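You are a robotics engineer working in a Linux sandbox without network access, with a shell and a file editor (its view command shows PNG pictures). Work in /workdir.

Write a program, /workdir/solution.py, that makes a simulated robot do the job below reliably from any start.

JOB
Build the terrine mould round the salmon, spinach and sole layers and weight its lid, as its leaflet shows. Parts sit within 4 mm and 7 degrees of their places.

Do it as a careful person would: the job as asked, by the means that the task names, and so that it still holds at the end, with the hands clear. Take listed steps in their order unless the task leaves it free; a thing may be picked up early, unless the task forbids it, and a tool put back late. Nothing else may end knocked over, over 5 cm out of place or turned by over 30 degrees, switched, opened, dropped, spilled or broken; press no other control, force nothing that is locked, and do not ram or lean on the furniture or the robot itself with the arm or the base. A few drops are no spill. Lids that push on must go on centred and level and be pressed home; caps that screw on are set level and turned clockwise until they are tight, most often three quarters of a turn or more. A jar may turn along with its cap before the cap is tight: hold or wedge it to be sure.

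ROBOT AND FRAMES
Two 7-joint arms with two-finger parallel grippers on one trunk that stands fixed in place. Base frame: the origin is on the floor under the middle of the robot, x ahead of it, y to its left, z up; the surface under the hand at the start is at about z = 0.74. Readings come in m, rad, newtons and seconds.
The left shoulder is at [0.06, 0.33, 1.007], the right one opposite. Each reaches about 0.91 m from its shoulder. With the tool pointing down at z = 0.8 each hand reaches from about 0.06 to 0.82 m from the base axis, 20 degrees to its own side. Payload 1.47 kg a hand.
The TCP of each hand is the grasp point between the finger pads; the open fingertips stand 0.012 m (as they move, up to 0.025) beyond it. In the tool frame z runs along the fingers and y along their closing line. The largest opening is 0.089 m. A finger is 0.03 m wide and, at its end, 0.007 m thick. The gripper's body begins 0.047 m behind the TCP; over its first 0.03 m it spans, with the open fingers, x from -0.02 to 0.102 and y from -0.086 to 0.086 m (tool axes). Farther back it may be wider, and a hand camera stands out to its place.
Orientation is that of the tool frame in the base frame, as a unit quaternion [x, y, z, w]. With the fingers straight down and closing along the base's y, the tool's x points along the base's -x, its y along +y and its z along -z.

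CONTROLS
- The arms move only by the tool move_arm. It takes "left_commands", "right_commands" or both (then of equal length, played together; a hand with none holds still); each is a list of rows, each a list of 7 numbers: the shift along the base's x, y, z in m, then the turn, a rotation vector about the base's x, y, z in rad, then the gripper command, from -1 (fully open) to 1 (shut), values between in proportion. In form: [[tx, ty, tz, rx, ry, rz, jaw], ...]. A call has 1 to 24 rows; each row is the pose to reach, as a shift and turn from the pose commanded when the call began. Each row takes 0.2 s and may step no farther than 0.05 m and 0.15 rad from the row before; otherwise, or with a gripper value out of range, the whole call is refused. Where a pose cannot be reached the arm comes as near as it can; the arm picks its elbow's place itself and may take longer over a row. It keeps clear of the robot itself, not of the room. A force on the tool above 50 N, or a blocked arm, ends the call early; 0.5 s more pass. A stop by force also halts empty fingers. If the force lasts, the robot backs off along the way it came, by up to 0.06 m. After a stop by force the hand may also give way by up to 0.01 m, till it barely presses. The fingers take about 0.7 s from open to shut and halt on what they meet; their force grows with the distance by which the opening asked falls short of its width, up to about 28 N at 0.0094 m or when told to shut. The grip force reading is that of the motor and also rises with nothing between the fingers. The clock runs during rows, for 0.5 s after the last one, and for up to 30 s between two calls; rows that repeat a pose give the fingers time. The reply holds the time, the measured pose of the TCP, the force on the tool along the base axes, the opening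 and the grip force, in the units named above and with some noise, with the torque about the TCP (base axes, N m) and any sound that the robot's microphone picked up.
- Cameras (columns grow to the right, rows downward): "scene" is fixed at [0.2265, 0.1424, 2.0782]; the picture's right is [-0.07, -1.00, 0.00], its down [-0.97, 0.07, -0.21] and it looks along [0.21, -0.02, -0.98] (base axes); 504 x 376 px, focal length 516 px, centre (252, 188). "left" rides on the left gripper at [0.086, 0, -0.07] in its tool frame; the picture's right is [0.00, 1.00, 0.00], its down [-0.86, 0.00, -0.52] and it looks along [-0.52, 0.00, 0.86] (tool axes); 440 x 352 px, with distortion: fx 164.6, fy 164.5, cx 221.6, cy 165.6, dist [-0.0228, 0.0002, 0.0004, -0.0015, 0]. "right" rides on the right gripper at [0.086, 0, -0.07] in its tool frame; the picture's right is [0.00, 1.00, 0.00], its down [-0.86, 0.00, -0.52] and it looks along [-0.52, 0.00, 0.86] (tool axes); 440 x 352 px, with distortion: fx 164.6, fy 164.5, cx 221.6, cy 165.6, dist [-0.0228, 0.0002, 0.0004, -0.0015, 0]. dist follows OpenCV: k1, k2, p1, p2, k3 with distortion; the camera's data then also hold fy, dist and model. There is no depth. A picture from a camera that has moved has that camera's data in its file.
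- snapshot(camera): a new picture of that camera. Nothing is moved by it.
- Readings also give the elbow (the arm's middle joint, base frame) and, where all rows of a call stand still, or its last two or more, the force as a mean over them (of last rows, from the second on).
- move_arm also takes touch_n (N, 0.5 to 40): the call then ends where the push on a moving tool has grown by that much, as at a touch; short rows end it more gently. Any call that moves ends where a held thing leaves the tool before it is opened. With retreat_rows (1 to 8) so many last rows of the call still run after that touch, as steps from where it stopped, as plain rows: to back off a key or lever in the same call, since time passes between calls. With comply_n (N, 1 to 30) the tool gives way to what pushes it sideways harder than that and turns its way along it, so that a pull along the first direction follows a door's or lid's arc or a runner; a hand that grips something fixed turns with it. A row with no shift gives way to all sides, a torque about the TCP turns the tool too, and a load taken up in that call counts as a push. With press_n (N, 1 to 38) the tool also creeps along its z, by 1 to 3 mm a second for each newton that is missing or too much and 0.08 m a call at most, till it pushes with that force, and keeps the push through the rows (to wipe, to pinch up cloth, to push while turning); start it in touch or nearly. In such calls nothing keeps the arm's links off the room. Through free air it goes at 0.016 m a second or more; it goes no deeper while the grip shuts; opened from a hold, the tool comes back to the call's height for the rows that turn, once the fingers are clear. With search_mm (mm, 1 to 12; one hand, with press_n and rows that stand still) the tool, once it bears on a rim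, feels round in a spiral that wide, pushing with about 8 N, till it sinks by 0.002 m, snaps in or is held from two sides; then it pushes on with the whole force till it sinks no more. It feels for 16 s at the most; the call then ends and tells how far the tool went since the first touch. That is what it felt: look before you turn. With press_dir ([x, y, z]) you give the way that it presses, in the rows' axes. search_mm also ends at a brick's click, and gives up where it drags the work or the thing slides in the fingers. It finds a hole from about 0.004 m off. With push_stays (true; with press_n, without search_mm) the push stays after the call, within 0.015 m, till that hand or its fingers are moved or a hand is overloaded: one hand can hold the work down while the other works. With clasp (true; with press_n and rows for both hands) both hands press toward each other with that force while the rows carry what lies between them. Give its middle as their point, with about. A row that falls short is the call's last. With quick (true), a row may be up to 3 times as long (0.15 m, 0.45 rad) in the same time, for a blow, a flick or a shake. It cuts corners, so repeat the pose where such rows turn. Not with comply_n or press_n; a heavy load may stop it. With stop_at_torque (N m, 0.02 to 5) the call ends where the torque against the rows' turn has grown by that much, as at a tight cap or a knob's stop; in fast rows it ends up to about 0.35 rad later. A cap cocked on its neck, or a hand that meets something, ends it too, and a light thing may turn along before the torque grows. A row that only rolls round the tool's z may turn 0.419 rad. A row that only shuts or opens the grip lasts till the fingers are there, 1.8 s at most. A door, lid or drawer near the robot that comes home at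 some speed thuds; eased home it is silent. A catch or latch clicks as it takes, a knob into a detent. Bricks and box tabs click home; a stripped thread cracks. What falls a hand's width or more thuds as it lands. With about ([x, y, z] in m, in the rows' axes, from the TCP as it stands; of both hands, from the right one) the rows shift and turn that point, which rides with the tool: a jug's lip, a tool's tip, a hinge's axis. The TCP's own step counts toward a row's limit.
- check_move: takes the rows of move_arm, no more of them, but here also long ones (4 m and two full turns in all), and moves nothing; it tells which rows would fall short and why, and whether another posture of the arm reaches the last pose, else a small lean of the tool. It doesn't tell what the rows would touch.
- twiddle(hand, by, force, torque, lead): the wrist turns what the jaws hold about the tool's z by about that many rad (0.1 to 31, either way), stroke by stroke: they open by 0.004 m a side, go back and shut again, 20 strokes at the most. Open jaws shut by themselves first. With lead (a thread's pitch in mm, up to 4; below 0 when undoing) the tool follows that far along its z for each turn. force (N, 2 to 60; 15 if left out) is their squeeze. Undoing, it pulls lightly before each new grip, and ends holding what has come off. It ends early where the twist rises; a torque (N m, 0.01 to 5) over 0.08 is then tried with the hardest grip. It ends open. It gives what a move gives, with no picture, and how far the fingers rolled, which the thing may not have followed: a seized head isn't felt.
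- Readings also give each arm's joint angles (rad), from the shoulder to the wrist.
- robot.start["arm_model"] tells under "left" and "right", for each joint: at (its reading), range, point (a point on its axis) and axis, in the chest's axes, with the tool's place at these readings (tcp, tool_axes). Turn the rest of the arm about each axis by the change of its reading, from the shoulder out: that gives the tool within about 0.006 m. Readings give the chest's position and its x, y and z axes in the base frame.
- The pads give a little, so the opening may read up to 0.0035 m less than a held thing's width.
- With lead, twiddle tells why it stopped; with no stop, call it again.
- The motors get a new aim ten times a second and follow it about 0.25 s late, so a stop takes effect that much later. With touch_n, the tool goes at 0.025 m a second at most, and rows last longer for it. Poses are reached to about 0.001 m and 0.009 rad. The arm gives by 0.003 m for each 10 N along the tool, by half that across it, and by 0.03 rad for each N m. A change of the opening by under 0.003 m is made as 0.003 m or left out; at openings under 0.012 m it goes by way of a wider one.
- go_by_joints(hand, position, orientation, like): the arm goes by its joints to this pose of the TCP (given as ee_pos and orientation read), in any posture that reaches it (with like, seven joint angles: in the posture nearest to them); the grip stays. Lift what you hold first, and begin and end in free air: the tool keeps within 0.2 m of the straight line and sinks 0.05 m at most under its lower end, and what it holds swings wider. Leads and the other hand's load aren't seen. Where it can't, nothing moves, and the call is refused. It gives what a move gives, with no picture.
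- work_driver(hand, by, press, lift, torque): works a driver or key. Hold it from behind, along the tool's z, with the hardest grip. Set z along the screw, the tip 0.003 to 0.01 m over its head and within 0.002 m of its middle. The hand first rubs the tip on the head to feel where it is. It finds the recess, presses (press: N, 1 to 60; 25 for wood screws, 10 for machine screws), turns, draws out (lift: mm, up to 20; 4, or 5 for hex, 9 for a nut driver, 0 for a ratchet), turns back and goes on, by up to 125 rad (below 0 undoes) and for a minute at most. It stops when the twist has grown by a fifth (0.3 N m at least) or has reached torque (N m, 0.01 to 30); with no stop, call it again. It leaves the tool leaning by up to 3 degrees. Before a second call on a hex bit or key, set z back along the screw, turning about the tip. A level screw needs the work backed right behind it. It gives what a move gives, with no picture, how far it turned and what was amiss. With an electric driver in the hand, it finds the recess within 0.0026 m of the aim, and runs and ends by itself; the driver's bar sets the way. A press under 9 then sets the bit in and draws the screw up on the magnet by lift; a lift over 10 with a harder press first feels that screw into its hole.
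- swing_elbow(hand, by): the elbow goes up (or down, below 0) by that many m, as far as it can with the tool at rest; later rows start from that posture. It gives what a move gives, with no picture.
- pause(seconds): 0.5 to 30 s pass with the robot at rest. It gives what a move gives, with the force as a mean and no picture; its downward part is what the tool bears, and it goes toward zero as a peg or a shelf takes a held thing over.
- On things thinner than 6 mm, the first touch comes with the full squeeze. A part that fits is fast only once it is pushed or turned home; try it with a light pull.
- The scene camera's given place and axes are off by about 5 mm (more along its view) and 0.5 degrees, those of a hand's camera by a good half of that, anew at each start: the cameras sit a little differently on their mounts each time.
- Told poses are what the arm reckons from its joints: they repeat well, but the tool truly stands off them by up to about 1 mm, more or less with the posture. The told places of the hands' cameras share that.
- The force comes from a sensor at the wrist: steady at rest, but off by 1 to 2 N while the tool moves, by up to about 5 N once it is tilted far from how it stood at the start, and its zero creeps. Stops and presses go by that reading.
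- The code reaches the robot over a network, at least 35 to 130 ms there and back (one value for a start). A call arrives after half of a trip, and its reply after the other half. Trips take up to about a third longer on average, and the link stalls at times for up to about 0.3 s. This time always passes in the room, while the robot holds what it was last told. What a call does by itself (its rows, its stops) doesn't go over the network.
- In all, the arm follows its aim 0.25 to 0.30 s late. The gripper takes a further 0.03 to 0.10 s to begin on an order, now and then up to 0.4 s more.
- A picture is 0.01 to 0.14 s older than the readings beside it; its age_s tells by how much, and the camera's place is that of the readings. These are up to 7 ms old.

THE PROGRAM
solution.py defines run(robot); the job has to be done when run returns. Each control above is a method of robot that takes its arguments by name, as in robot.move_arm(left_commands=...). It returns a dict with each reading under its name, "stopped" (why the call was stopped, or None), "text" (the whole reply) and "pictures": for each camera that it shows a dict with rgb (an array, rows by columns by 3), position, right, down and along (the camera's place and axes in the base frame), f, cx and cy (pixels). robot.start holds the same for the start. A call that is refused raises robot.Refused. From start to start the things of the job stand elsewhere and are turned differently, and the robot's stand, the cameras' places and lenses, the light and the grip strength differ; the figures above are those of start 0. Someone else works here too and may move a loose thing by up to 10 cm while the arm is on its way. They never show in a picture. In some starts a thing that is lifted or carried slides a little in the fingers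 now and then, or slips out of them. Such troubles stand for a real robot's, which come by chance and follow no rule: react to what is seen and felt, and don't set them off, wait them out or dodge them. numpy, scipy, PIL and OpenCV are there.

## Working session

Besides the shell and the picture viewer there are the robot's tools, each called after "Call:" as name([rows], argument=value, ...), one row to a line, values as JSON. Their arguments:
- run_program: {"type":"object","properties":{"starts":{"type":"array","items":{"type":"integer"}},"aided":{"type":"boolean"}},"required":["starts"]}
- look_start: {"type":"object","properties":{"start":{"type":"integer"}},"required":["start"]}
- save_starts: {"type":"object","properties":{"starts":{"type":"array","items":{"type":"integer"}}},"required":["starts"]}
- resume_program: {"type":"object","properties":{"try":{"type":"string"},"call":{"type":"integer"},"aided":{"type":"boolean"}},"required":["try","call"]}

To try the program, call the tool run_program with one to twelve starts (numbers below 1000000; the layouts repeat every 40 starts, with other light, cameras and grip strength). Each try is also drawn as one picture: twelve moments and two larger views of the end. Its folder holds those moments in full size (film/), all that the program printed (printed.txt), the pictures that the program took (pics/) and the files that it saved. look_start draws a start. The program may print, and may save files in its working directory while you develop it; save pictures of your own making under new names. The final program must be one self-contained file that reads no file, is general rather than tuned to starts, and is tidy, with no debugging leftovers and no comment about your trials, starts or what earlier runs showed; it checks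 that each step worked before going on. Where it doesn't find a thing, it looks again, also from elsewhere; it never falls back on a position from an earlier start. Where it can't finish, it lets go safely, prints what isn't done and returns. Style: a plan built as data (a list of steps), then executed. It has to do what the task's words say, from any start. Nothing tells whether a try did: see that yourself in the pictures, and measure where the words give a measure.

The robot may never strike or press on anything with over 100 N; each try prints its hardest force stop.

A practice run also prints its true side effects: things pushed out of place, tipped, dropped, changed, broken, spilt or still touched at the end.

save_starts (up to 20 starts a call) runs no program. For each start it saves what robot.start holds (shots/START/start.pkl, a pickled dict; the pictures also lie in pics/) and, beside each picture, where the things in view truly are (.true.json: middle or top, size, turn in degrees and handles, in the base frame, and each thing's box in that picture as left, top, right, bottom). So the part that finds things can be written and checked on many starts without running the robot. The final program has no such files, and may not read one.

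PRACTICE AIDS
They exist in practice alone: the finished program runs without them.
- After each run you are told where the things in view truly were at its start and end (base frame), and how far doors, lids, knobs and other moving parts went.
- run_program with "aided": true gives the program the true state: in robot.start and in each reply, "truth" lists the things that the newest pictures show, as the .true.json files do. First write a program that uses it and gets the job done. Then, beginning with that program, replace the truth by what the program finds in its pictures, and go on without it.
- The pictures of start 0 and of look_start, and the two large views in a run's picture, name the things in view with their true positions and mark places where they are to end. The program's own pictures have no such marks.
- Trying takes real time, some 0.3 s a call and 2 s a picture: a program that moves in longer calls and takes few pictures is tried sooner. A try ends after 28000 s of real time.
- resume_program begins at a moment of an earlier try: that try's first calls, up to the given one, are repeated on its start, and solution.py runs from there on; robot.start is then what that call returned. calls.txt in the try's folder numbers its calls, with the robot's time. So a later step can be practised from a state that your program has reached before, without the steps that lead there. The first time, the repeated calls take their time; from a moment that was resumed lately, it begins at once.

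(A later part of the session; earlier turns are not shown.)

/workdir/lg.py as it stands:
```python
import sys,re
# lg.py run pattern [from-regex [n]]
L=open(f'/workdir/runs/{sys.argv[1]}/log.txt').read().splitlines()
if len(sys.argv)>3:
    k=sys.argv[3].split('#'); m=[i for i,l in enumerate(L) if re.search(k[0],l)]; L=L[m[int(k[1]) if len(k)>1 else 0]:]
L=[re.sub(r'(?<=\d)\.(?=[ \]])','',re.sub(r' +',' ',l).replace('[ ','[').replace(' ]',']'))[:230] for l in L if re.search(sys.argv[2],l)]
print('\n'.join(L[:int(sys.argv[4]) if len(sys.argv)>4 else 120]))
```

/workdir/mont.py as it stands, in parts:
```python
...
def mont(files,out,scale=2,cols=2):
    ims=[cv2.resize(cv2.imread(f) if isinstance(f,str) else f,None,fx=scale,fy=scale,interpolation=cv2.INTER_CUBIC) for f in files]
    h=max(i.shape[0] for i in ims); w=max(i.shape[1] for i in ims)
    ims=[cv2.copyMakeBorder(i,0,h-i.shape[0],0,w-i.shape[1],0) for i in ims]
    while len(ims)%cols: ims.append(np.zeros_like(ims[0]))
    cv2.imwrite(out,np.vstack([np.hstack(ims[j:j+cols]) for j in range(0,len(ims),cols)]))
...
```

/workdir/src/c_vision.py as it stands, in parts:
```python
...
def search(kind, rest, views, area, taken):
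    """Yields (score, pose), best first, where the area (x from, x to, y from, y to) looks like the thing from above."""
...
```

View /workdir/runs/019_start28/film.png

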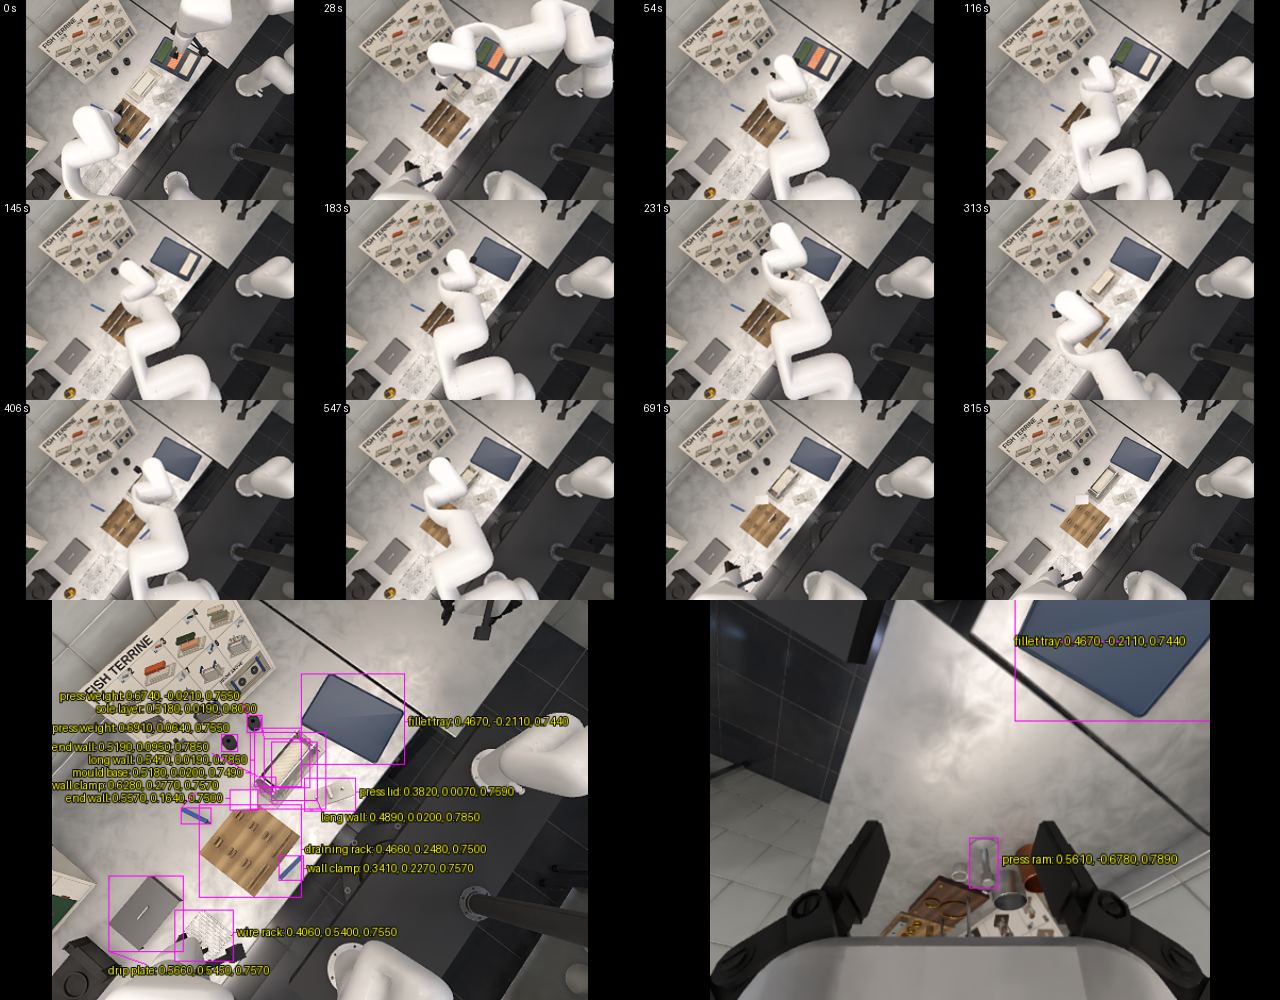

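```bash
cd /workdir && python3 lg.py 019_start28 'candidate|locate|calib' '.' 60 | cut -c1-160; python3 lg.py 019_start28 '^(?!  (look|off|candidate))' 'CHOOSE end wall#0' 150 | cut -c1-170
```

```text
calibrate right [518 20.8 739.8] 0.81 [0.7 0.6 2] [-3.7 -0.8 0.2]
calibrate left [519.3 18.9 739.8] 0.81 [0.6 0.7 -6.4] [2.3 -2.9 -3]
 candidate 0 tray [467.4 -210.7 743.6] tilt 0 0.0 0.44 0.61 0.47
 candidate 1 tray [497.3 -174 744.4] tilt 0 0.0 0.18 0.35 0.2
 candidate 2 tray [438 -247.3 745.7] tilt 1 0.0 0.18 0.34 0.22
locate tray [467.4 -210.7 743.6] tilt 0 99 0.47
 candidate 0 salmon layer [467.2 -210.4 752.9] tilt 0 0.0 0.46 0.85 0.7
 candidate 1 salmon layer [475.6 -265 752.8] tilt 0 0.0 0.19 0.55 0.37
 candidate 2 salmon layer [463.6 -187 752.8] tilt 0 0.0 0.15 0.64 0.4
locate salmon layer [467.2 -210.4 752.9] tilt 0 99 0.7
 candidate 0 spinach layer [544.6 -199.5 753.3] tilt 0 0.0 0.45 0.86 0.71
 candidate 1 spinach layer [537.9 -156 753.1] tilt 0 0.0 0.17 0.54 0.35
 candidate 2 spinach layer [553.5 -260.4 752.9] tilt 0 0.0 0.16 0.52 0.33
locate spinach layer [544.6 -199.5 753.3] tilt 0 99 0.71
 candidate 0 sole layer [390 -222.4 752.9] tilt 0 0.0 0.56 0.71 0.62
 candidate 1 sole layer [397.2 -268.1 752.8] tilt 0 0.0 0.23 0.37 0.26
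 candidate 2 sole layer [365.8 -314.3 752.5] tilt 0 0.0 0.18 0.3 0.19
locate sole layer [390 -222.4 752.9] tilt 0 99 0.62
 candidate 0 rack [467.6 248.1 750.2] tilt 0 0.0 0.26 0.49 0.35
 candidate 1 rack [395.8 247.1 750.2] tilt 0 0.0 0.18 0.37 0.24
 candidate 2 rack [419.3 247.4 750.5] tilt 0 0.0 0.16 0.39 0.25
locate rack [467.6 248.1 750.2] tilt 0 91 0.35
 candidate 0 clamp [342.1 226.2 757.1] tilt 1 0.0 0.45 0.71 0.57
 candidate 1 clamp [628.1 275.7 758.8] tilt 1 0.0 0.37 0.74 0.58
 candidate 2 clamp [345.4 223.3 757.4] tilt 178 0.0 0.21 0.48 0.31
 candidate 3 clamp [332.8 228.1 748.5] tilt 85 0.0 0.13 0.51 0.31
locate clamp [628.1 275.7 758.8] tilt 1 12 0.58
 candidate 0 clamp [342.1 226.2 757.1] tilt 1 0.0 0.45 0.71 0.57
 candidate 1 clamp [345.4 223.3 757.4] tilt 178 0.0 0.21 0.48 0.31
 candidate 2 clamp [332.8 228.1 748.5] tilt 85 0.0 0.13 0.51 0.31
 candidate 3 clamp [629.4 269.3 757.9] tilt 2 0.0 0.12 0.37 0.15
locate clamp [342.1 226.2 757.1] tilt 1 82 0.57
 candidate 0 weight [690.5 64.5 755.1] tilt 0 0.0 0.58 0.72 0.63
 candidate 1 weight [674.1 -21.2 755.3] tilt 0 0.0 0.53 0.69 0.59
 candidate 2 weight [238.8 233.6 755] tilt 0 0.0 0.31 0.35 0.26
 candidate 3 weight [283.7 452.2 759.1] tilt 90 0.0 0.24 0.47 0.33
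locate weight [690.5 64.5 755.1] tilt 0 0 0.63
 candidate 0 weight [674.1 -21.2 755.3] tilt 0 0.0 0.53 0.69 0.59
 candidate 1 weight [238.8 233.6 755] tilt 0 0.0 0.31 0.35 0.26
 candidate 2 weight [242.3 -228 755] tilt 0 0.0 0.25 0.27 0.19
 candidate 3 weight [283.7 452.2 759.1] tilt 90 0.0 0.24 0.47 0.33
locate weight [674.1 -21.2 755.3] tilt 0 0 0.59
 candidate 0 lid [382.4 6.9 759.3] tilt 0 0.0 0.3 0.79 0.58
 candidate 1 lid [268.4 -367.5 759] tilt 0 0.0 0.17 0.21 0.14
 candidate 2 lid [322.8 -266.8 759] tilt 0 0.0 0.16 0.37 0.24
locate lid [382.4 6.9 759.3] tilt 0 58 0.58
 candidate 0 long wall [337.8 356.8 743.7] tilt 96 0.0 0.24 0.22 0.09
 candidate 0 long wall [336.5 356.8 743.5] tilt 100 0.025 0.24 0.23 0.06
 candidate 1 long wall [388.7 356.6 845.2] tilt 0 0.0 0.24 0.23 0.16
 candidate 1 long wall [387.7 358.6 843.2] tilt 4 0.025 0.24 0.26 0.15
 candidate 2 long wall [406.9 337.4 784.5] tilt 17 0.025 0.24 0.25 0.15
 candidate 3 long wall [394.6 339.3 778] tilt 20 0.025 0.23 0.17 0.09
 candidate 4 long wall [394.9 326.1 785.8] tilt 1 0.0 0.23 0.21 0.15
 candidate 4 long wall [396 326.2 786.1] tilt 3 0.025 0.23 0.19 0.11
 candidate 5 long wall [455.9 327.1 784.8] tilt 0 0.0 0.23 0.3 0.2
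 candidate 5 long wall [453 328.7 780.3] tilt 4 0.025 0.23 0.26 0.12
 candidate 6 long wall [492.2 247.8 785.6] tilt 0 0.0 0.23 0.77 0.45
 candidate 6 long wall [492.4 239.1 785.6] tilt 1 0.025 0.23 0.61 0.32
 candidate 7 long wall [393 322.8 795.2] tilt 1 0.0 0.23 0.17 0.12
 candidate 7 long wall [402 321.5 793.2] tilt 10 0.025 0.23 0.2 0.11
CHOOSE end wall [491.1 293.4 747.9] [74.5 0 8] left cost 0.9 tilt 0 depth 23 lean 0.0 at [0 0 74]
 move l 2 [444.3 20.3 877.1] err [-0 -0 -0.2] [1 0 -1] F [1.1 -0.2 0] w 24.0/0.0 t 458.0 
 move l 4 [444.3 20.3 945.2] err [-0 -0.1 0] [1 -2 1] F [1.1 -0.1 -0.3] w 24.0/0.1 t 459.3 
 joints l [490.5 349.4 945] err [1.4 -0.1 -0.3] q [-0 -0.1 -0 2.2 0 1 -1.6] t 462.6 
 move l 3 [490.5 349.4 883.5] err [-0.8 0.2 -0.1] [0 2 5] F [1.3 -0.2 -0.1] w 24.0/0.0 t 463.8 
sight end wall [489.7 291.1 747.9] [-1.3 -2.3 -0] [0.1 0.1 73.1] 0.54
 move l 3 [489.8 291.5 883.5] err [0.7 -0.2 0.3] [0 2 -2] F [1.3 -0.5 -0.1] w 24.0/0.1 t 465.1 
 move l 4 [489.8 291.7 852.5] err [0.1 0.1 0.5] [-2 3 0] F [1.1 -0.2 -0.2] w 24.0/0.1 t 466.5 
sight end wall [490 291.1 747.9] [0.2 0 0] [-0 0.5 13.2] 0.28
TROUBLE the end wall is not where it was
 move l 2 [490.1 291.7 852.9] err [0.1 0.1 0.4] [-1 2 1] F [1.1 -0.2 -0.2] w 24.0/0.1 t 467.6 
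 move l 5 [490.2 291.9 877.9] err [0.2 0.5 -0.1] [0 -1 1] F [1.3 -0.3 -0.1] w 24.0/0.2 t 469.1 
 move l 3 [490.3 292.1 912.9] err [0.4 0.1 -0.1] [-1 2 1] F [1.1 -0.1 0.1] w 24.0/0.1 t 470.5 
 move l 2 [490.3 292.1 912.9] err [0.4 -0.1 -0.1] [-1 2 1] F [1.1 -0.2 0] w 88.8/0.0 t 472.0 
 move l 3 [490.3 292.1 945.1] err [0 0 0] [0 -1 1] F [1 -0.3 -0.3] w 88.8/0.1 t 473.2 
 joints l [539.5 63.8 945] err [1.2 -0.4 0.4] q [0.4 0.3 0.2 1.7 -0.1 1.1 -2.6] t 475.3 
 move l 17 [471.3 27.7 945] err [0.1 -0.2 0.2] [0 0 0] F [1.2 -0.5 -0.1] w 88.8/0.0 t 479.3 
 move l 17 [521.9 -30.5 945] err [0.2 -0.1 0] [1 6 -1] F [1 -0.1 -0.2] w 88.8/0.1 t 483.4 
mould [519.4 19 739.4] [0.3 0.3 -0.6] [3.8 -1.4 1.4] 0.69
 move l 2 [522.1 -30.4 945] err [0 0 -0] [0 2 -2] F [0.9 -0.2 -0.1] w 88.8/0.2 t 485.8 
 joints l [485.2 340.3 945] err [0.9 -0.6 0.1] q [0.3 -0.1 -0.3 2.2 -0 1 -2.6] t 490.7 
 move l 17 [443 275.8 945] err [0 0.4 -0.1] [-1 -2 2] F [1.4 -0.3 -0.2] w 88.8/0.0 t 494.7 
 move l 17 [515.5 249.3 945] err [0.5 0.3 0.2] [0 0 -4] F [1.1 -0.2 -0.2] w 88.8/0.0 t 498.8 
locate end wall [443.2 292.8 785.5] tilt 0 91 0.64

CHOOSE end wall [443.2 293 748.5] [74.5 0 8] left cost 0.9 tilt 0 depth 23 lean 0.0 at [0 0 74]
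 move l 2 [515.9 249.5 945.5] err [0 0.1 0.1] [1 -1 -2] F [1.2 -0.1 -0.2] w 23.7/0.0 t 518.5 
 joints l [442.6 349.3 945] err [0.7 -0.3 0] q [0.2 -0.3 -0.2 2.4 -0.1 1 -1.6] t 522.3 
 move l 3 [442.6 349.3 884] err [-0 0.6 -0.1] [0 0 -3] F [1.2 0.1 0] w 23.7/0.0 t 523.4 
sight end wall [443.2 292.5 748.5] [0 -0.5 0] [-4.7 0.2 -27.3] 0.71
 move l 3 [443.2 292.6 884.1] err [0.2 -1 0.9] [3 -2 5] F [1 0 -0.1] w 23.7/0.0 t 524.7 
 move l 4 [443.3 292.6 853.1] err [-0.1 -0.3 0.5] [4 0 5] F [1.4 0.1 -0.1] w 23.7/0.0 t 526.0 
sight end wall [443.5 292.4 748.4] [0.2 -0.1 -0.1] [0.2 7.5 12.3] 0.86
 move l 10 [444.1 292.5 827] err [0.5 0.1 0] [-3 -1 1] F [1.3 0 -0.1] w 23.7/0.0 t 528.8 
 move l 3 [444.1 292.5 824] err [0.5 -0 0.4] [-4 -2 1] F [1.2 0.1 0] w 23.7/0.1 t 529.9 
 move l 2 [444.1 292.5 824] err [0.5 -0 0.3] [-3 -1 1] F [1.2 0.2 -0.1] w 4.0/20.6 t 531.1 
slip [-0 0.2 -0.3] [1.1 -3.5 0.4] w 4.0/20.6
 move l 4 [444.2 292.6 844.2] err [0.4 0.3 0.4] [1 -1 1] F [1.3 0.1 2.4] w 3.5/19.9 t 533.3 
 move l 5 [444.2 292.6 922.2] err [-0.8 0.4 -0.9] [1 -1 1] F [1.1 0 -0.4] w 3.2/19.7 t 534.8 
 move l 15 [520.5 93.5 922.5] err [0 -0.4 -1.4] [1 3 0] F [1.1 0.2 -0.6] w 3.2/19.5 t 538.4 
load end wall 17.0 0.46/0.35
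mould [519.6 19.2 739.8] [0.2 -0.2 0.4] [-3 0.7 -3.6] 0.75
guide [-0.1 0.3 0.8 4.5] 0.77
guide [0.4 -0 1.1 6.5] 0.83
 move l 2 [520.4 93.5 920.6] err [0.7 0.6 0.2] [-6 0 4] F [1.2 0.1 -0.4] w 3.2/20.1 t 540.2 
load end wall 21.0 0.43/0.41
mould [519.8 19.2 739.7] [-0 -0.2 -0.1] [0.4 0.1 0.7] 0.75
guide [0 0.2 0.8 4.9] 0.7
guide [0.3 -0.1 1 6.2] 0.84
 move l 2 [520.6 93.5 921.5] err [-0.4 -0 0.3] [-6 0 3] F [1.3 0 -0.6] w 3.2/19.4 t 542.0 
 move l 11 [520.6 93.5 915] err [-0.4 0.3 0.5] [-6 0 3] F [1.3 0 -0.4] w 3.2/19.5 t 544.8 
entry 74 (0, 0) None height 71.0
 move l 20 [520.6 93.5 856.3] err [0.2 -0.6 48.3] [0 -1 1] F [0.9 0.2 0.8] w 2.9/19.4 t 546.6 stopped in row 6 (left hand): TOUCH; the c
seat True height 60.1
 move l 2 [520.6 93.5 904.6] err [-0.3 0.4 -1] [0 -1 3] F [1.2 0.1 0] w 16.0/0.1 t 547.8 
 move l 5 [520.6 93.5 929.6] err [-0.9 -0.5 -0.4] [0 -1 3] F [1.2 0 0.1] w 16.0/0.1 t 549.4 heard: thud
 move l 3 [520.5 93.5 964.6] err [-0.3 0.2 -0.4] [0 -1 3] F [1.3 0 -0.1] w 16.0/0.0 t 550.5 
 move l 5 [444.8 20.3 930.8] err [-0.9 -0.2 -0.3] [2 -4 1] F [1.4 0.1 -0.2] w 16.0/0.0 t 552.2 
mould [520.1 18.6 740.1] [-0.6 -0.3 0.4] [-1.7 0.5 -0.6] 0.71
INSPECT end wall 0.45 [0.3 3.3 -0.1 4.7] -6.0 0.54/0.51
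TROUBLE the end wall is not seen in its place
 move l 2 [444.1 20.2 930.7] err [-0 0 -0.1] [0 -2 2] F [1.3 0.1 -0.1] w 16.0/0.2 t 553.9 
 move l 5 [444.1 20.2 955.7] err [0.3 -0.3 0] [0 -2 2] F [1.3 0.2 -0.1] w 16.0/0.0 t 555.4 
 move l 3 [444.1 20.2 990.7] err [0.3 -0.5 -0.2] [0 -2 2] F [1.2 0.1 -0.2] w 16.0/0.0 t 556.6 
 move l 2 [444.1 20.2 990.7] err [0.3 -0.5 -0.2] [0 -2 2] F [1.4 0.1 0] w 88.3/0.1 t 558.1 
 joints l [539.9 63.7 945] err [1 -0.6 -0.4] q [0.3 0.3 0.2 1.7 -0.1 1.1 -2.6] t 562.6 
 move l 17 [471.7 27.6 945] err [-0.4 0.8 0.1] [-1 -2 -3] F [1.2 0.1 -0.2] w 88.3/0.0 t 566.6 
 move l 17 [522.3 -30.6 945] err [-0 0 0] [1 6 3] F [1.4 0.2 -0.1] w 88.3/0.0 t 570.6 
mould [519.5 18.6 739.7] [0.1 0.6 -0.4] [4.3 -0.4 4.6] 0.7
 move l 2 [522.5 -30.6 945.1] err [-0.1 0.1 -0] [1 1 1] F [1.4 0.2 0.1] w 88.3/0.0 t 573.2 
 joints l [535.4 136.7 945] err [0.9 -0.4 -0.5] q [0.3 0.2 0.1 1.9 -0 1.1 -2.6] t 578.1 
 move l 17 [471.8 93.1 945] err [0 0.9 -0.2] [-4 5 2] F [1.1 -0.1 -0.1] w 88.3/0.1 t 582.3 
 move l 17 [528.8 41 945] err [0.7 -0.6 -0.1] [-1 4 2] F [1.2 0.2 0] w 88.3/0.0 t 586.3 
locate end wall [558.5 163.4 749.7] tilt 89 -49 0.75

CHOOSE end wall [492 203.4 748.5] [74.5 0 8] left cost 0.9 tilt 0 depth 23 lean 0.0 at [0 0 74]
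 move l 2 [529.3 40.7 944.9] err [0.1 -0.1 0.1] [-1 0 -1] F [1.1 0 0.1] w 24.3/0.3 t 618.1 
 joints l [491.4 259.4 945] err [0.7 0.6 -0.4] q [0.2 -0.1 -0.1 2.2 0 1 -1.4] t 621.7 
 move l 3 [491.4 259.4 884] err [-0.1 -1.1 -0.4] [0 2 1] F [1.1 0 0] w 24.3/0.1 t 622.8 
sight end wall [487.4 210 748.5] [-4.6 6.6 0] [-0.3 0.3 27.1] 0.55
 move l 3 [487.5 210.4 884] err [-0.2 -0.4 -0] [-1 3 -4] F [1.2 0.2 -0.1] w 24.3/0.0 t 624.1 
 move l 4 [487.5 210.6 853] err [0.4 0.6 -0] [-1 3 -4] F [1.2 -0.1 -0.2] w 24.3/0.0 t 625.5 
sight end wall [487.3 210.1 748.5] [-0.1 0.1 0] [-0.1 0.7 -11] 0.38
TROUBLE the end wall is not where it was
 move l 2 [487.7 211.1 852.9] err [0.3 0.1 0.2] [0 1 -2] F [1.1 -0.2 -0.3] w 24.3/0.0 t 626.6 
 move l 5 [487.8 211.2 877.9] err [-0.3 -0.5 -0.5] [0 1 -2] F [1.3 0.2 -0.1] w 24.3/0.0 t 628.2 
 move l 3 [488 211.5 912.9] err [0.3 0.3 0.3] [0 1 1] F [0.8 0 -0.1] w 24.3/0.0 t 629.3 
 move l 2 [488 211.5 912.9] err [-0.6 -0.7 0.2] [0 1 1] F [1.1 0.1 -0.1] w 88.8/0.1 t 630.9 
 move l 3 [488 211.5 944.8] err [-0.2 -0.1 0.3] [0 -2 1] F [1.1 0.1 0] w 88.8/0.0 t 632.0 
 joints l [539.3 63.7 945] err [0.1 -0.2 -0.4] q [0.3 0.3 0.2 1.8 -0.1 1.1 -2.6] t 634.3 
 move l 17 [471.1 27.7 945] err [0.3 0.2 -0.1] [1 -6 0] F [1.2 0.1 -0.1] w 88.8/0.0 t 638.3 
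 move l 17 [521.7 -30.5 945] err [0.5 -0.1 -0.5] [0 0 1] F [1.3 0.1 -0.2] w 88.8/0.1 t 642.4 
mould [519.2 18.8 739.6] [0.2 0.3 -0.1] [0.4 -1.3 -1] 0.7
 move l 2 [522.1 -30.5 944.7] err [0.1 0.1 0.1] [-1 0 0] F [1.3 0.2 -0.1] w 88.8/0.0 t 644.9 
 joints l [491.9 259.2 945] err [0.4 0.1 -0.2] q [0.4 -0.1 -0.2 2.2 -0 1 -2.6] t 649.8 
 move l 17 [438.7 203.4 945] err [0.4 -0.5 -0.4] [0 4 -3] F [1.2 0.2 -0.1] w 88.8/0.1 t 653.8 
 move l 17 [505.1 164.2 945] err [0.2 -0.3 0.2] [-2 -1 -1] F [1.1 0.3 0] w 88.8/0.1 t 657.8 
locate end wall [444.6 202.5 785.1] tilt 0 90 0.58
 joints l [380 220 985] err [0.5 -0.3 -0.8] q [0.6 -0.5 -0.2 2.4 -0.1 1.2 -2.5] t 681.4 
 joints l [550 200 985] err [1.5 -0.1 -1.5] q [0.3 0.1 -0.1 1.9 0 1.2 -2.7] t 682.9 
 joints l [660 150 985] err [0.9 -0.1 -0.8] q [-0.1 0.3 0.5 1.8 -0.2 0.7 0.1] t 686.8 
 joints l [360 460 1000] err [0.5 0.6 -0.5] q [-0.2 -0.5 -0.2 2.4 -0.1 1.2 -2.5] t 690.5 
 joints r [380 -220 985] err [0.2 0.5 -0.2] q [0.6 -0.5 -0.2 2.4 -0.1 1.2 -2.5] t 692.2 
 joints r [550 -200 985] err [1.2 0.1 -0.1] q [0.4 0.1 -0.1 1.9 0 1.2 -2.6] t 693.7 
 joints r [660 -150 985] err [0.6 0 0.4] q [-0.1 0.3 0.5 1.8 -0.2 0.7 0.1] t 697.6 
locate end wall [380.6 486 742] tilt 88 0 0.43
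 joints r [360 -460 1000] err [0.4 -0.1 -0.5] q [-0.2 -0.5 -0.1 2.4 -0.1 1.2 -2.5] t 719.4 
 move l 2 [360.5 460.6 999.5] err [0.3 -0.1 0] [-1 2 2] F [1.1 0.1 0.1] w 88.8/0.0 t 720.3 
 joints l [351.4 525.7 945] err [1 -0.3 0.2] q [-0.3 -0.4 -0.3 2.5 -0.1 1 -2.6] t 722.0 
 move l 16 [348.7 448.6 945] err [0.4 -0.1 -0.5] [0 2 0] F [1.1 0.1 0.1] w 88.8/0.2 t 725.9 
 move l 17 [424.4 463.4 945] err [0.4 0.4 0.3] [1 -1 1] F [1.1 0.1 -0.3] w 88.8/0.0 t 729.9 
locate end wall [384.5 489 745.6] tilt 91 0 0.49

CHOOSE end wall [444.7 202.6 748.1] [74.5 0 8] left cost 0.9 tilt 0 depth 23 lean 0.0 at [0 0 74]
 move l 2 [424.6 463.6 945.5] err [0.1 0.1 0.1] [1 -1 -1] F [0.8 0.1 -0.3] w 23.7/0.1 t 761.7 
 joints l [444.3 259 945] err [1 -0.8 0.5] q [0.3 -0.2 -0.1 2.4 -0 1 -1.4] t 765.3 
 move l 3 [444.3 259 883.6] err [0.5 0.7 0] [2 3 4] F [0.8 0.3 -0.1] w 23.7/0.1 t 766.4 
sight end wall [445 202.3 748.2] [0.3 -0.3 0.1] [-5.9 1.1 -2.6] 0.58
 move l 3 [444.8 202.4 883.7] err [-0.7 -0.8 -0.4] [-2 3 -3] F [0.8 0.3 -0.2] w 23.7/0.0 t 767.7 
 move l 4 [444.8 202.5 852.7] err [-0.3 -0.1 -0.6] [-5 3 -3] F [0.9 0.2 0] w 23.7/0.0 t 769.1 
sight end wall [444.4 202.2 748.5] [-0.5 -0 0.3] [-0.1 -6.2 12.1] 0.8
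 move l 10 [443.8 202.4 827] err [-0.1 0.1 0.3] [1 4 -5] F [0.7 0.4 -0.2] w 23.7/0.1 t 771.8 
 move l 3 [443.8 202.4 824] err [0 0.2 0] [1 4 -5] F [0.8 0.2 -0.1] w 23.7/0.0 t 773.0 
 move l 2 [443.8 202.4 824] err [-0.4 -0.3 0.2] [3 -2 0] F [0.7 0 0.1] w 4.0/21.0 t 774.5 
slip [0.1 -0.2 -0.1] [2.2 2.8 0] w 4.0/21.0
 move l 4 [443.6 202.3 844.1] err [-0 0.3 -0] [1 0 0] F [0.8 0.1 -0.7] w 4.0/20.5 t 775.9 
 move l 5 [443.6 202.3 922.4] err [-0.1 0.3 0.3] [1 0 0] F [0.9 0.1 -0.8] w 4.0/20.8 t 777.5 
 move l 14 [520.5 93.2 922.4] err [-0.4 -0.3 -0.1] [1 0 -2] F [0.8 0.4 -0.6] w 4.0/20.6 t 780.9 
load end wall -0.5 0.47/0.14
mould [519.7 19 739.9] [0.2 -0.5 0.3] [-2.8 1 -4] 0.72
guide [-0 0.2 0.8 5.1] 0.7
guide [0.3 -0.2 1 6] 0.82
 move l 6 [520.6 93.3 903.6] err [0.4 0.4 0.5] [-4 1 0] F [0.9 0.1 -0.6] w 4.0/20.7 t 783.5 
load end wall 1.5 0.33/0.25
mould [519.5 19 739.9] [-0 0.2 -0] [-0.1 0.1 -0.4] 0.71
guide [0 0.2 0.8 4.4] 0.81
guide [0.3 -0.2 0.9 5.6] 0.77
 move l 3 [520.5 93.3 902.1] err [0.2 0.7 0.2] [-4 1 0] F [0.9 0.1 -0.4] w 4.0/21.0 t 785.5 
 move l 11 [520.5 93.3 895.6] err [0.2 0.2 0] [4 -1 2] F [0.7 0 -0.3] w 4.0/20.8 t 788.2 
entry 74 (0, 0) None height 70.5
 move l 20 [520.5 93.3 838.6] err [-0.2 0.2 -0.1] [4 -1 2] F [0.7 0.1 -0.3] w 4.0/20.5 t 792.8 
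 move l 6 [520.5 93.3 835.6] err [-0 -0 0.3] [4 -1 2] F [0.7 0.1 -0.5] w 4.0/21.0 t 794.5 
seat False height 10.8
 move l 2 [520.5 93.3 835.6] err [-0.1 -0 0.3] [4 -1 2] F [0.8 0.1 0] w 16.0/0.0 t 795.7 
 move l 5 [520.4 93.2 860.6] err [-0.2 0.1 -0.5] [4 -1 2] F [0.6 0.2 0] w 16.0/0.0 t 797.3 
 move l 3 [520.4 93 895.6] err [-0.1 0.2 0.4] [4 -1 2] F [0.7 0.3 -0.1] w 16.0/0.0 t 798.4 
 move l 5 [444.5 20.2 881.8] err [0 0.2 -0.6] [4 2 2] F [0.9 0.1 -0.1] w 16.0/0.0 t 800.1 
mould [519.7 18.8 740.3] [-0.1 -0.2 0.4] [0.4 -0.2 0.4] 0.69
INSPECT end wall 0.93 [0.8 0 1.4 4.5] -2.0 1.21/0.71
 move l 4 [444.6 20.5 945.1] err [0.7 -0.3 0.2] [2 1 1] F [0.9 0.3 0.1] w 16.0/0.1 t 811.2 
```

```bash
cd /workdir && python3 lg.py 019_start28 'look|load|slip|TROUBLE|INSPECT' 'CHOOSE end wall#1' 16; cat mont.py; ls runs/019_start28 runs/019_start28/pics | head -30
```

```text
 look 75 fit# 346
 look 76 fit# 348
 look 77 fit# 350
slip [-0 0.2 -0.3] [1.1 -3.5 0.4] w 4.0/20.6
 look 78 fit# 350
load end wall 17.0 0.46/0.35
 look 79 fit# 353
load end wall 21.0 0.43/0.41
 look 80 fit# 356
 look 81 fit# 356
INSPECT end wall 0.45 [0.3 3.3 -0.1 4.7] -6.0 0.54/0.51
TROUBLE the end wall is not seen in its place
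 look 82 fit# 358
 look 83 fit# 358
 look 84 fit# 358
 look 85 fit# 359
import sys,cv2,numpy as np
def mont(files,out,scale=2,cols=2):
    ims=[cv2.resize(cv2.imread(f) if isinstance(f,str) else f,None,fx=scale,fy=scale,interpolation=cv2.INTER_CUBIC) for f in files]
    h=max(i.shape[0] for i in ims); w=max(i.shape[1] for i in ims)
    ims=[cv2.copyMakeBorder(i,0,h-i.shape[0],0,w-i.shape[1],0) for i in ims]
    while len(ims)%cols: ims.append(np.zeros_like(ims[0]))
    cv2.imwrite(out,np.vstack([np.hstack(ims[j:j+cols]) for j in range(0,len(ims),cols)]))
if __name__=='__main__':
    mont(sys.argv[4:],sys.argv[1],float(sys.argv[2]),int(sys.argv[3]))
runs/019_start28:
calls.txt
film
film.png
log.txt
pics
printed.txt
rec.pkl
solution.py

runs/019_start28/pics:
000_left.json
000_left.png
000_right.json
000_right.png
000_scene.json
000_scene.png
003_left.json
003_left.png
006_left.json
006_left.png
008_left.json
008_left.png
012_right.json
012_right.png
014_right.json
014_right.png
017_right.json
017_right.png
022_right.json
```

```bash
cd /workdir && python3 - <<'E'
from dev import *
vs,fs=pickle.load(open('runs/019_start28/rec.pkl','rb'))
mont([vs[i]['picture']['rgb'][:300,:,::-1].copy() for i in (77,78,79,80)],'v/a.png',2,2)
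E
grep -n "53[13]\.[13]" runs/019_start28/calls.txt | cut -c1-400
```

```text
278:278 531.1 s move_arm
279:279 531.1 s snapshot
280:280 533.3 s move_arm
```

View /workdir/v/a.png

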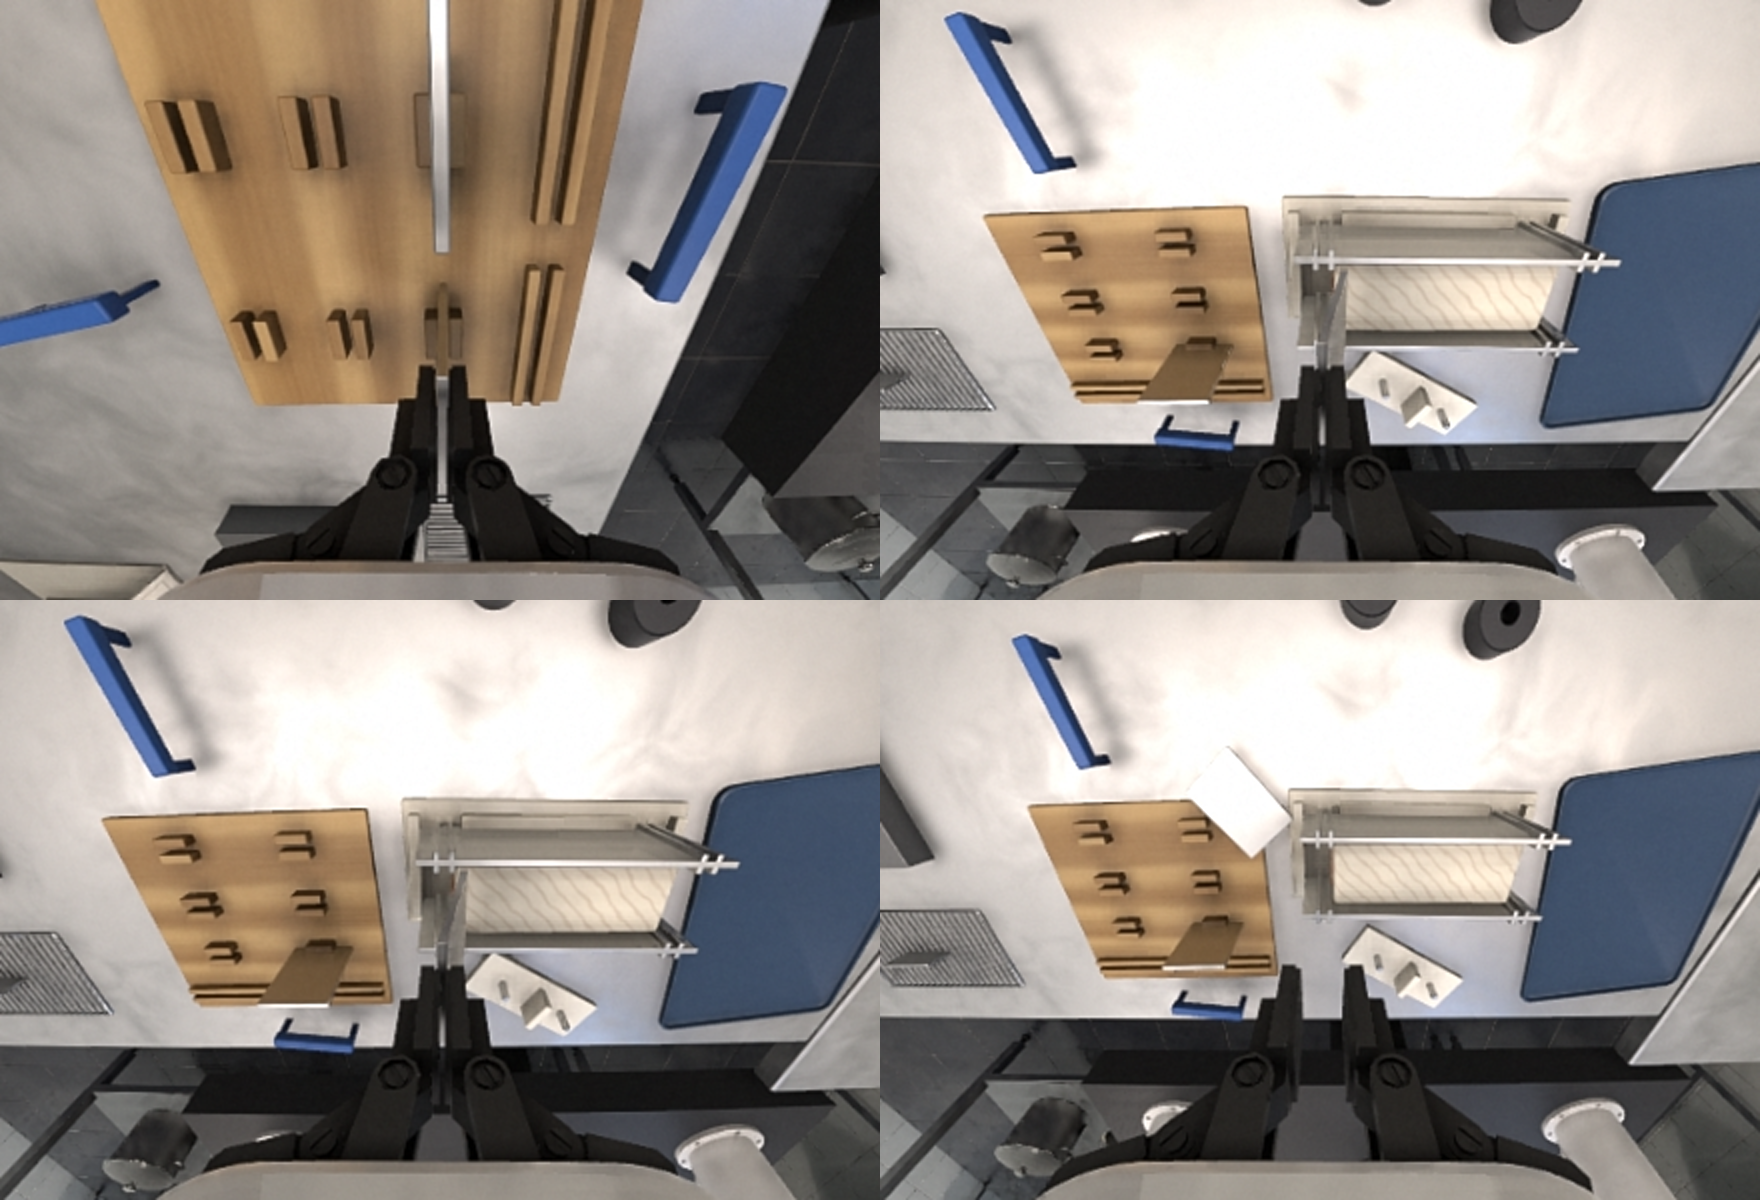

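```bash
cd /workdir && cat > w1.py <<'E'
import glob,re,sys,collections
D=collections.defaultdict(list)
for f in sorted(sum((glob.glob(f'runs/{p}*/log.txt') for p in sys.argv[1:]),[])):
    cur=None; ws=None
    for l in open(f):
        if l.startswith('CHOOSE'): cur=' '.join(l.split()[1:3]).split('[')[0].strip()
        if l.startswith('slip'): ws=[float(re.search(r'w ([\d.]+)',l).group(1))]; D[cur].append((f[5:-8],ws))
        if l.startswith('seat') or l.startswith('TROUBLE'): ws=None
        if ws and l.startswith('  move'): ws.append(float(re.search(r' w (-?[\d.]+)',l).group(1)))
for k,v in D.items():
    print(k,len(v),'grip',min(w[0] for _,w in v),max(w[0] for _,w in v),collections.Counter(round(max(abs(x-w[0]) for x in w),1) for _,w in v).most_common())
    for f,w in v:
        if max(abs(x-w[0]) for x in w)>0.35 and 'layer' not in k: print('   ',f,w[:14])
E
python3 w1.py 015 016 019; python3 ev.py 019
```

```text
salmon layer 37 grip 45.8 46.9 [(0.0, 25), (0.4, 5), (2.0, 3), (0.3, 2), (0.5, 1), (1.8, 1)]
spinach layer 38 grip 45.8 46.9 [(0.0, 29), (0.4, 4), (0.5, 2), (0.3, 2), (0.2, 1)]
sole layer 31 grip 45.8 46.8 [(0.0, 29), (0.2, 1), (0.4, 1)]
long wall 61 grip 3.8 4.2 [(0.0, 59), (3.9, 1), (4.1, 1)]
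    015_start2 [3.9, 3.9, 0.0]
    015_start6 [4.1, 0.0]
end wall 61 grip 3.8 4.2 [(0.0, 58), (4.0, 1), (3.9, 1), (1.1, 1)]
    015_start3 [4.0, 4.0, 4.0, 0.0]
    016_start7 [3.9, 3.9, 0.0]
    019_start28 [4.0, 3.5, 3.2, 3.2, 3.2, 3.2, 3.2, 2.9]
clamp 51 grip 11.5 78.4 [(0.0, 24), (0.4, 13), (0.5, 6), (0.3, 4), (0.6, 2), (66.1, 1), (76.6, 1)]
    015_start2 [12.5, 12.5, 12.5, 12.5, 12.1, 12.1, 12.1, 12.1, 12.1, 12.1]
    015_start4 [12.0, 12.0, 11.6, 11.6, 11.6, 11.6, 11.6, 11.6, 11.6, 11.6, 11.6, 11.6, 11.6, 11.6]
    015_start9 [12.1, 11.7, 11.7, 11.7, 11.7, 11.7, 11.7, 11.7, 11.7, 11.7, 11.7]
    016_start10 [12.0, 12.0, 11.6, 11.6, 11.6, 11.6, 11.6, 11.6, 11.6, 11.6]
    016_start11 [12.2, 12.2, 12.2, 11.8, 11.8, 11.8, 11.8, 11.8, 11.8, 11.8]
    016_start13 [12.0, 12.0, 12.0, 11.5, 11.5, 11.5, 11.5, 11.5, 11.5]
    016_start16 [12.0, 12.0, 11.6, 11.6, 11.6, 11.6, 11.6, 11.6, 11.6]
    016_start16 [12.0, 12.0, 12.0, 12.0, 12.0, 11.6, 11.6, 11.6, 11.6, 11.6]
    016_start3 [12.0, 12.0, 11.6, 12.0, 12.0, 12.0, 12.0, 12.0, 12.0]
    016_start4 [12.0, 12.0, 12.0, 11.6, 11.6, 11.6, 11.6, 11.6, 11.6]
    016_start6 [12.0, 12.0, 11.6, 11.6, 11.6, 11.6, 11.6, 11.6, 11.6]
    016_start8 [12.0, 12.0, 11.6, 11.6, 11.6, 11.6, 11.6, 11.6, 11.6]
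    019_start19 [12.1, 12.1, 12.1, 12.1, 11.6, 11.6, 11.6, 11.6, 11.6]
    019_start22 [12.0, 12.0, 12.0, 12.0, 12.0, 12.0, 12.0, 11.5, 11.5, 11.5]
    019_start23 [12.0, 12.0, 12.0, 12.0, 11.5, 11.5, 11.5, 11.5, 11.5]
    019_start23 [12.0, 12.0, 12.0, 12.0, 11.5, 11.5, 11.5, 11.5, 11.5]
    019_start24 [12.1, 12.1, 12.1, 12.1, 12.1, 11.5, 11.5, 11.5, 11.5]
    019_start24 [12.1, 12.1, 12.1, 12.1, 11.5, 11.5, 11.5, 11.5, 11.5]
    019_start25 [12.0, 12.0, 12.0, 12.0, 11.5, 11.5, 11.5, 11.5, 11.5, 11.5]
    019_start26 [12.1, 12.1, 12.1, 12.1, 12.1, 12.1, 11.7, 11.7, 11.7, 11.7]
    019_start30 [12.3, 11.9, 11.9, 11.9, 11.9, 11.9, 11.9, 11.9, 11.9]
    019_start30 [78.4, 78.4, 78.4, 31.8, 31.8, 31.8, 31.8, 12.3]
    019_start30 [12.3, 88.9, 88.9, 88.9, 11.5, 11.5, 11.5, 11.5, 11.5, 11.5, 11.5, 11.5, 11.5]
lid 25 grip 7.9 8.2 [(0.0, 23), (8.2, 1), (8.0, 1)]
    015_start2 [8.2, 8.2, 0.0]
    016_start6 [8.0, 8.0, 0.0]
weight 50 grip 36.6 38.1 [(0.0, 43), (0.5, 4), (0.4, 2), (37.7, 1)]
    016_start3 [37.2, 36.8, 36.8, 36.8, 36.8, 36.8, 36.8, 36.8, 36.8, 36.8]
    016_start4 [37.2, 37.2, 37.2, 37.2, 36.8, 36.8, 36.8, 36.8, 36.8, 36.8, 36.8]
    016_start6 [37.7, 37.7, 0.0]
    019_start19 [38.1, 38.1, 38.1, 37.6, 37.6, 37.6, 37.6, 37.6, 37.6, 37.6]
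    019_start22 [37.3, 37.3, 37.3, 37.3, 37.3, 37.3, 37.3, 37.3, 37.3, 36.8]
    019_start22 [38.0, 38.0, 38.0, 37.5, 37.5, 37.5, 37.5, 37.5, 37.5, 37.5, 37.5]
    019_start23 [37.2, 36.7, 36.7, 36.7, 36.7, 36.7, 36.7, 36.7, 36.7, 36.7]
019_start17 SLIDE load salmon layer 7.5 0.58/0.50 tilt 0
019_start17 SLIDE load long wall 7.5 0.54/0.48 tilt 0
019_start17 SLIDE load clamp 3.0 0.47/0.17 tilt 0
019_start19 SLIDE load salmon layer 5.0 0.70/0.47 tilt 0
019_start19 SLIDE load end wall 4.0 0.45/0.25 tilt 0
019_start22 SLIDE load weight 3.0 0.55/0.48 tilt 0
019_start23 SLIDE load salmon layer 4.5 0.67/0.33 tilt 0
019_start24 OUT salmon layer move# 3 dt 4.6 at [638, -63, 819] from 627.6 -196. 744.6 tilt 0 row 5
019_start24 OUT salmon layer move# 2 dt 2.9 at [633, -139, 826] from 632.9 -135.7 750.1 tilt 0 row 3
019_start24 SLIDE load end wall -3.0 0.39/0.19 tilt 5
019_start26 SLIDE load end wall 6.0 0.28/0.28 tilt 0
019_start27 OUT salmon layer move# 2 dt 2.9 at [524, -182, 829] from 523.3 -182.1 744.5 tilt 0 row 3
019_start27 SLIDE load end wall 2.5 0.42/0.24 tilt 0
019_start27 SLIDE load clamp 5.0 0.54/0.26 tilt 0
019_start28 SLIDE load spinach layer 3.0 0.71/0.46 tilt -10
019_start28 OUT long wall move# 8 dt 36.3 at [396, 247, 830] from 395.6 247.4 748.3 tilt 0 
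019_start28 SLIDE load long wall 12.5 0.58/0.56 tilt 0
019_start28 SLIDE load end wall 17.0 0.46/0.35 tilt 0
019_start31 SLIDE load end wall -3.0 0.45/0.23 tilt 0
019_start31 SLIDE load clamp -3.0 0.46/0.33 tilt 0
```

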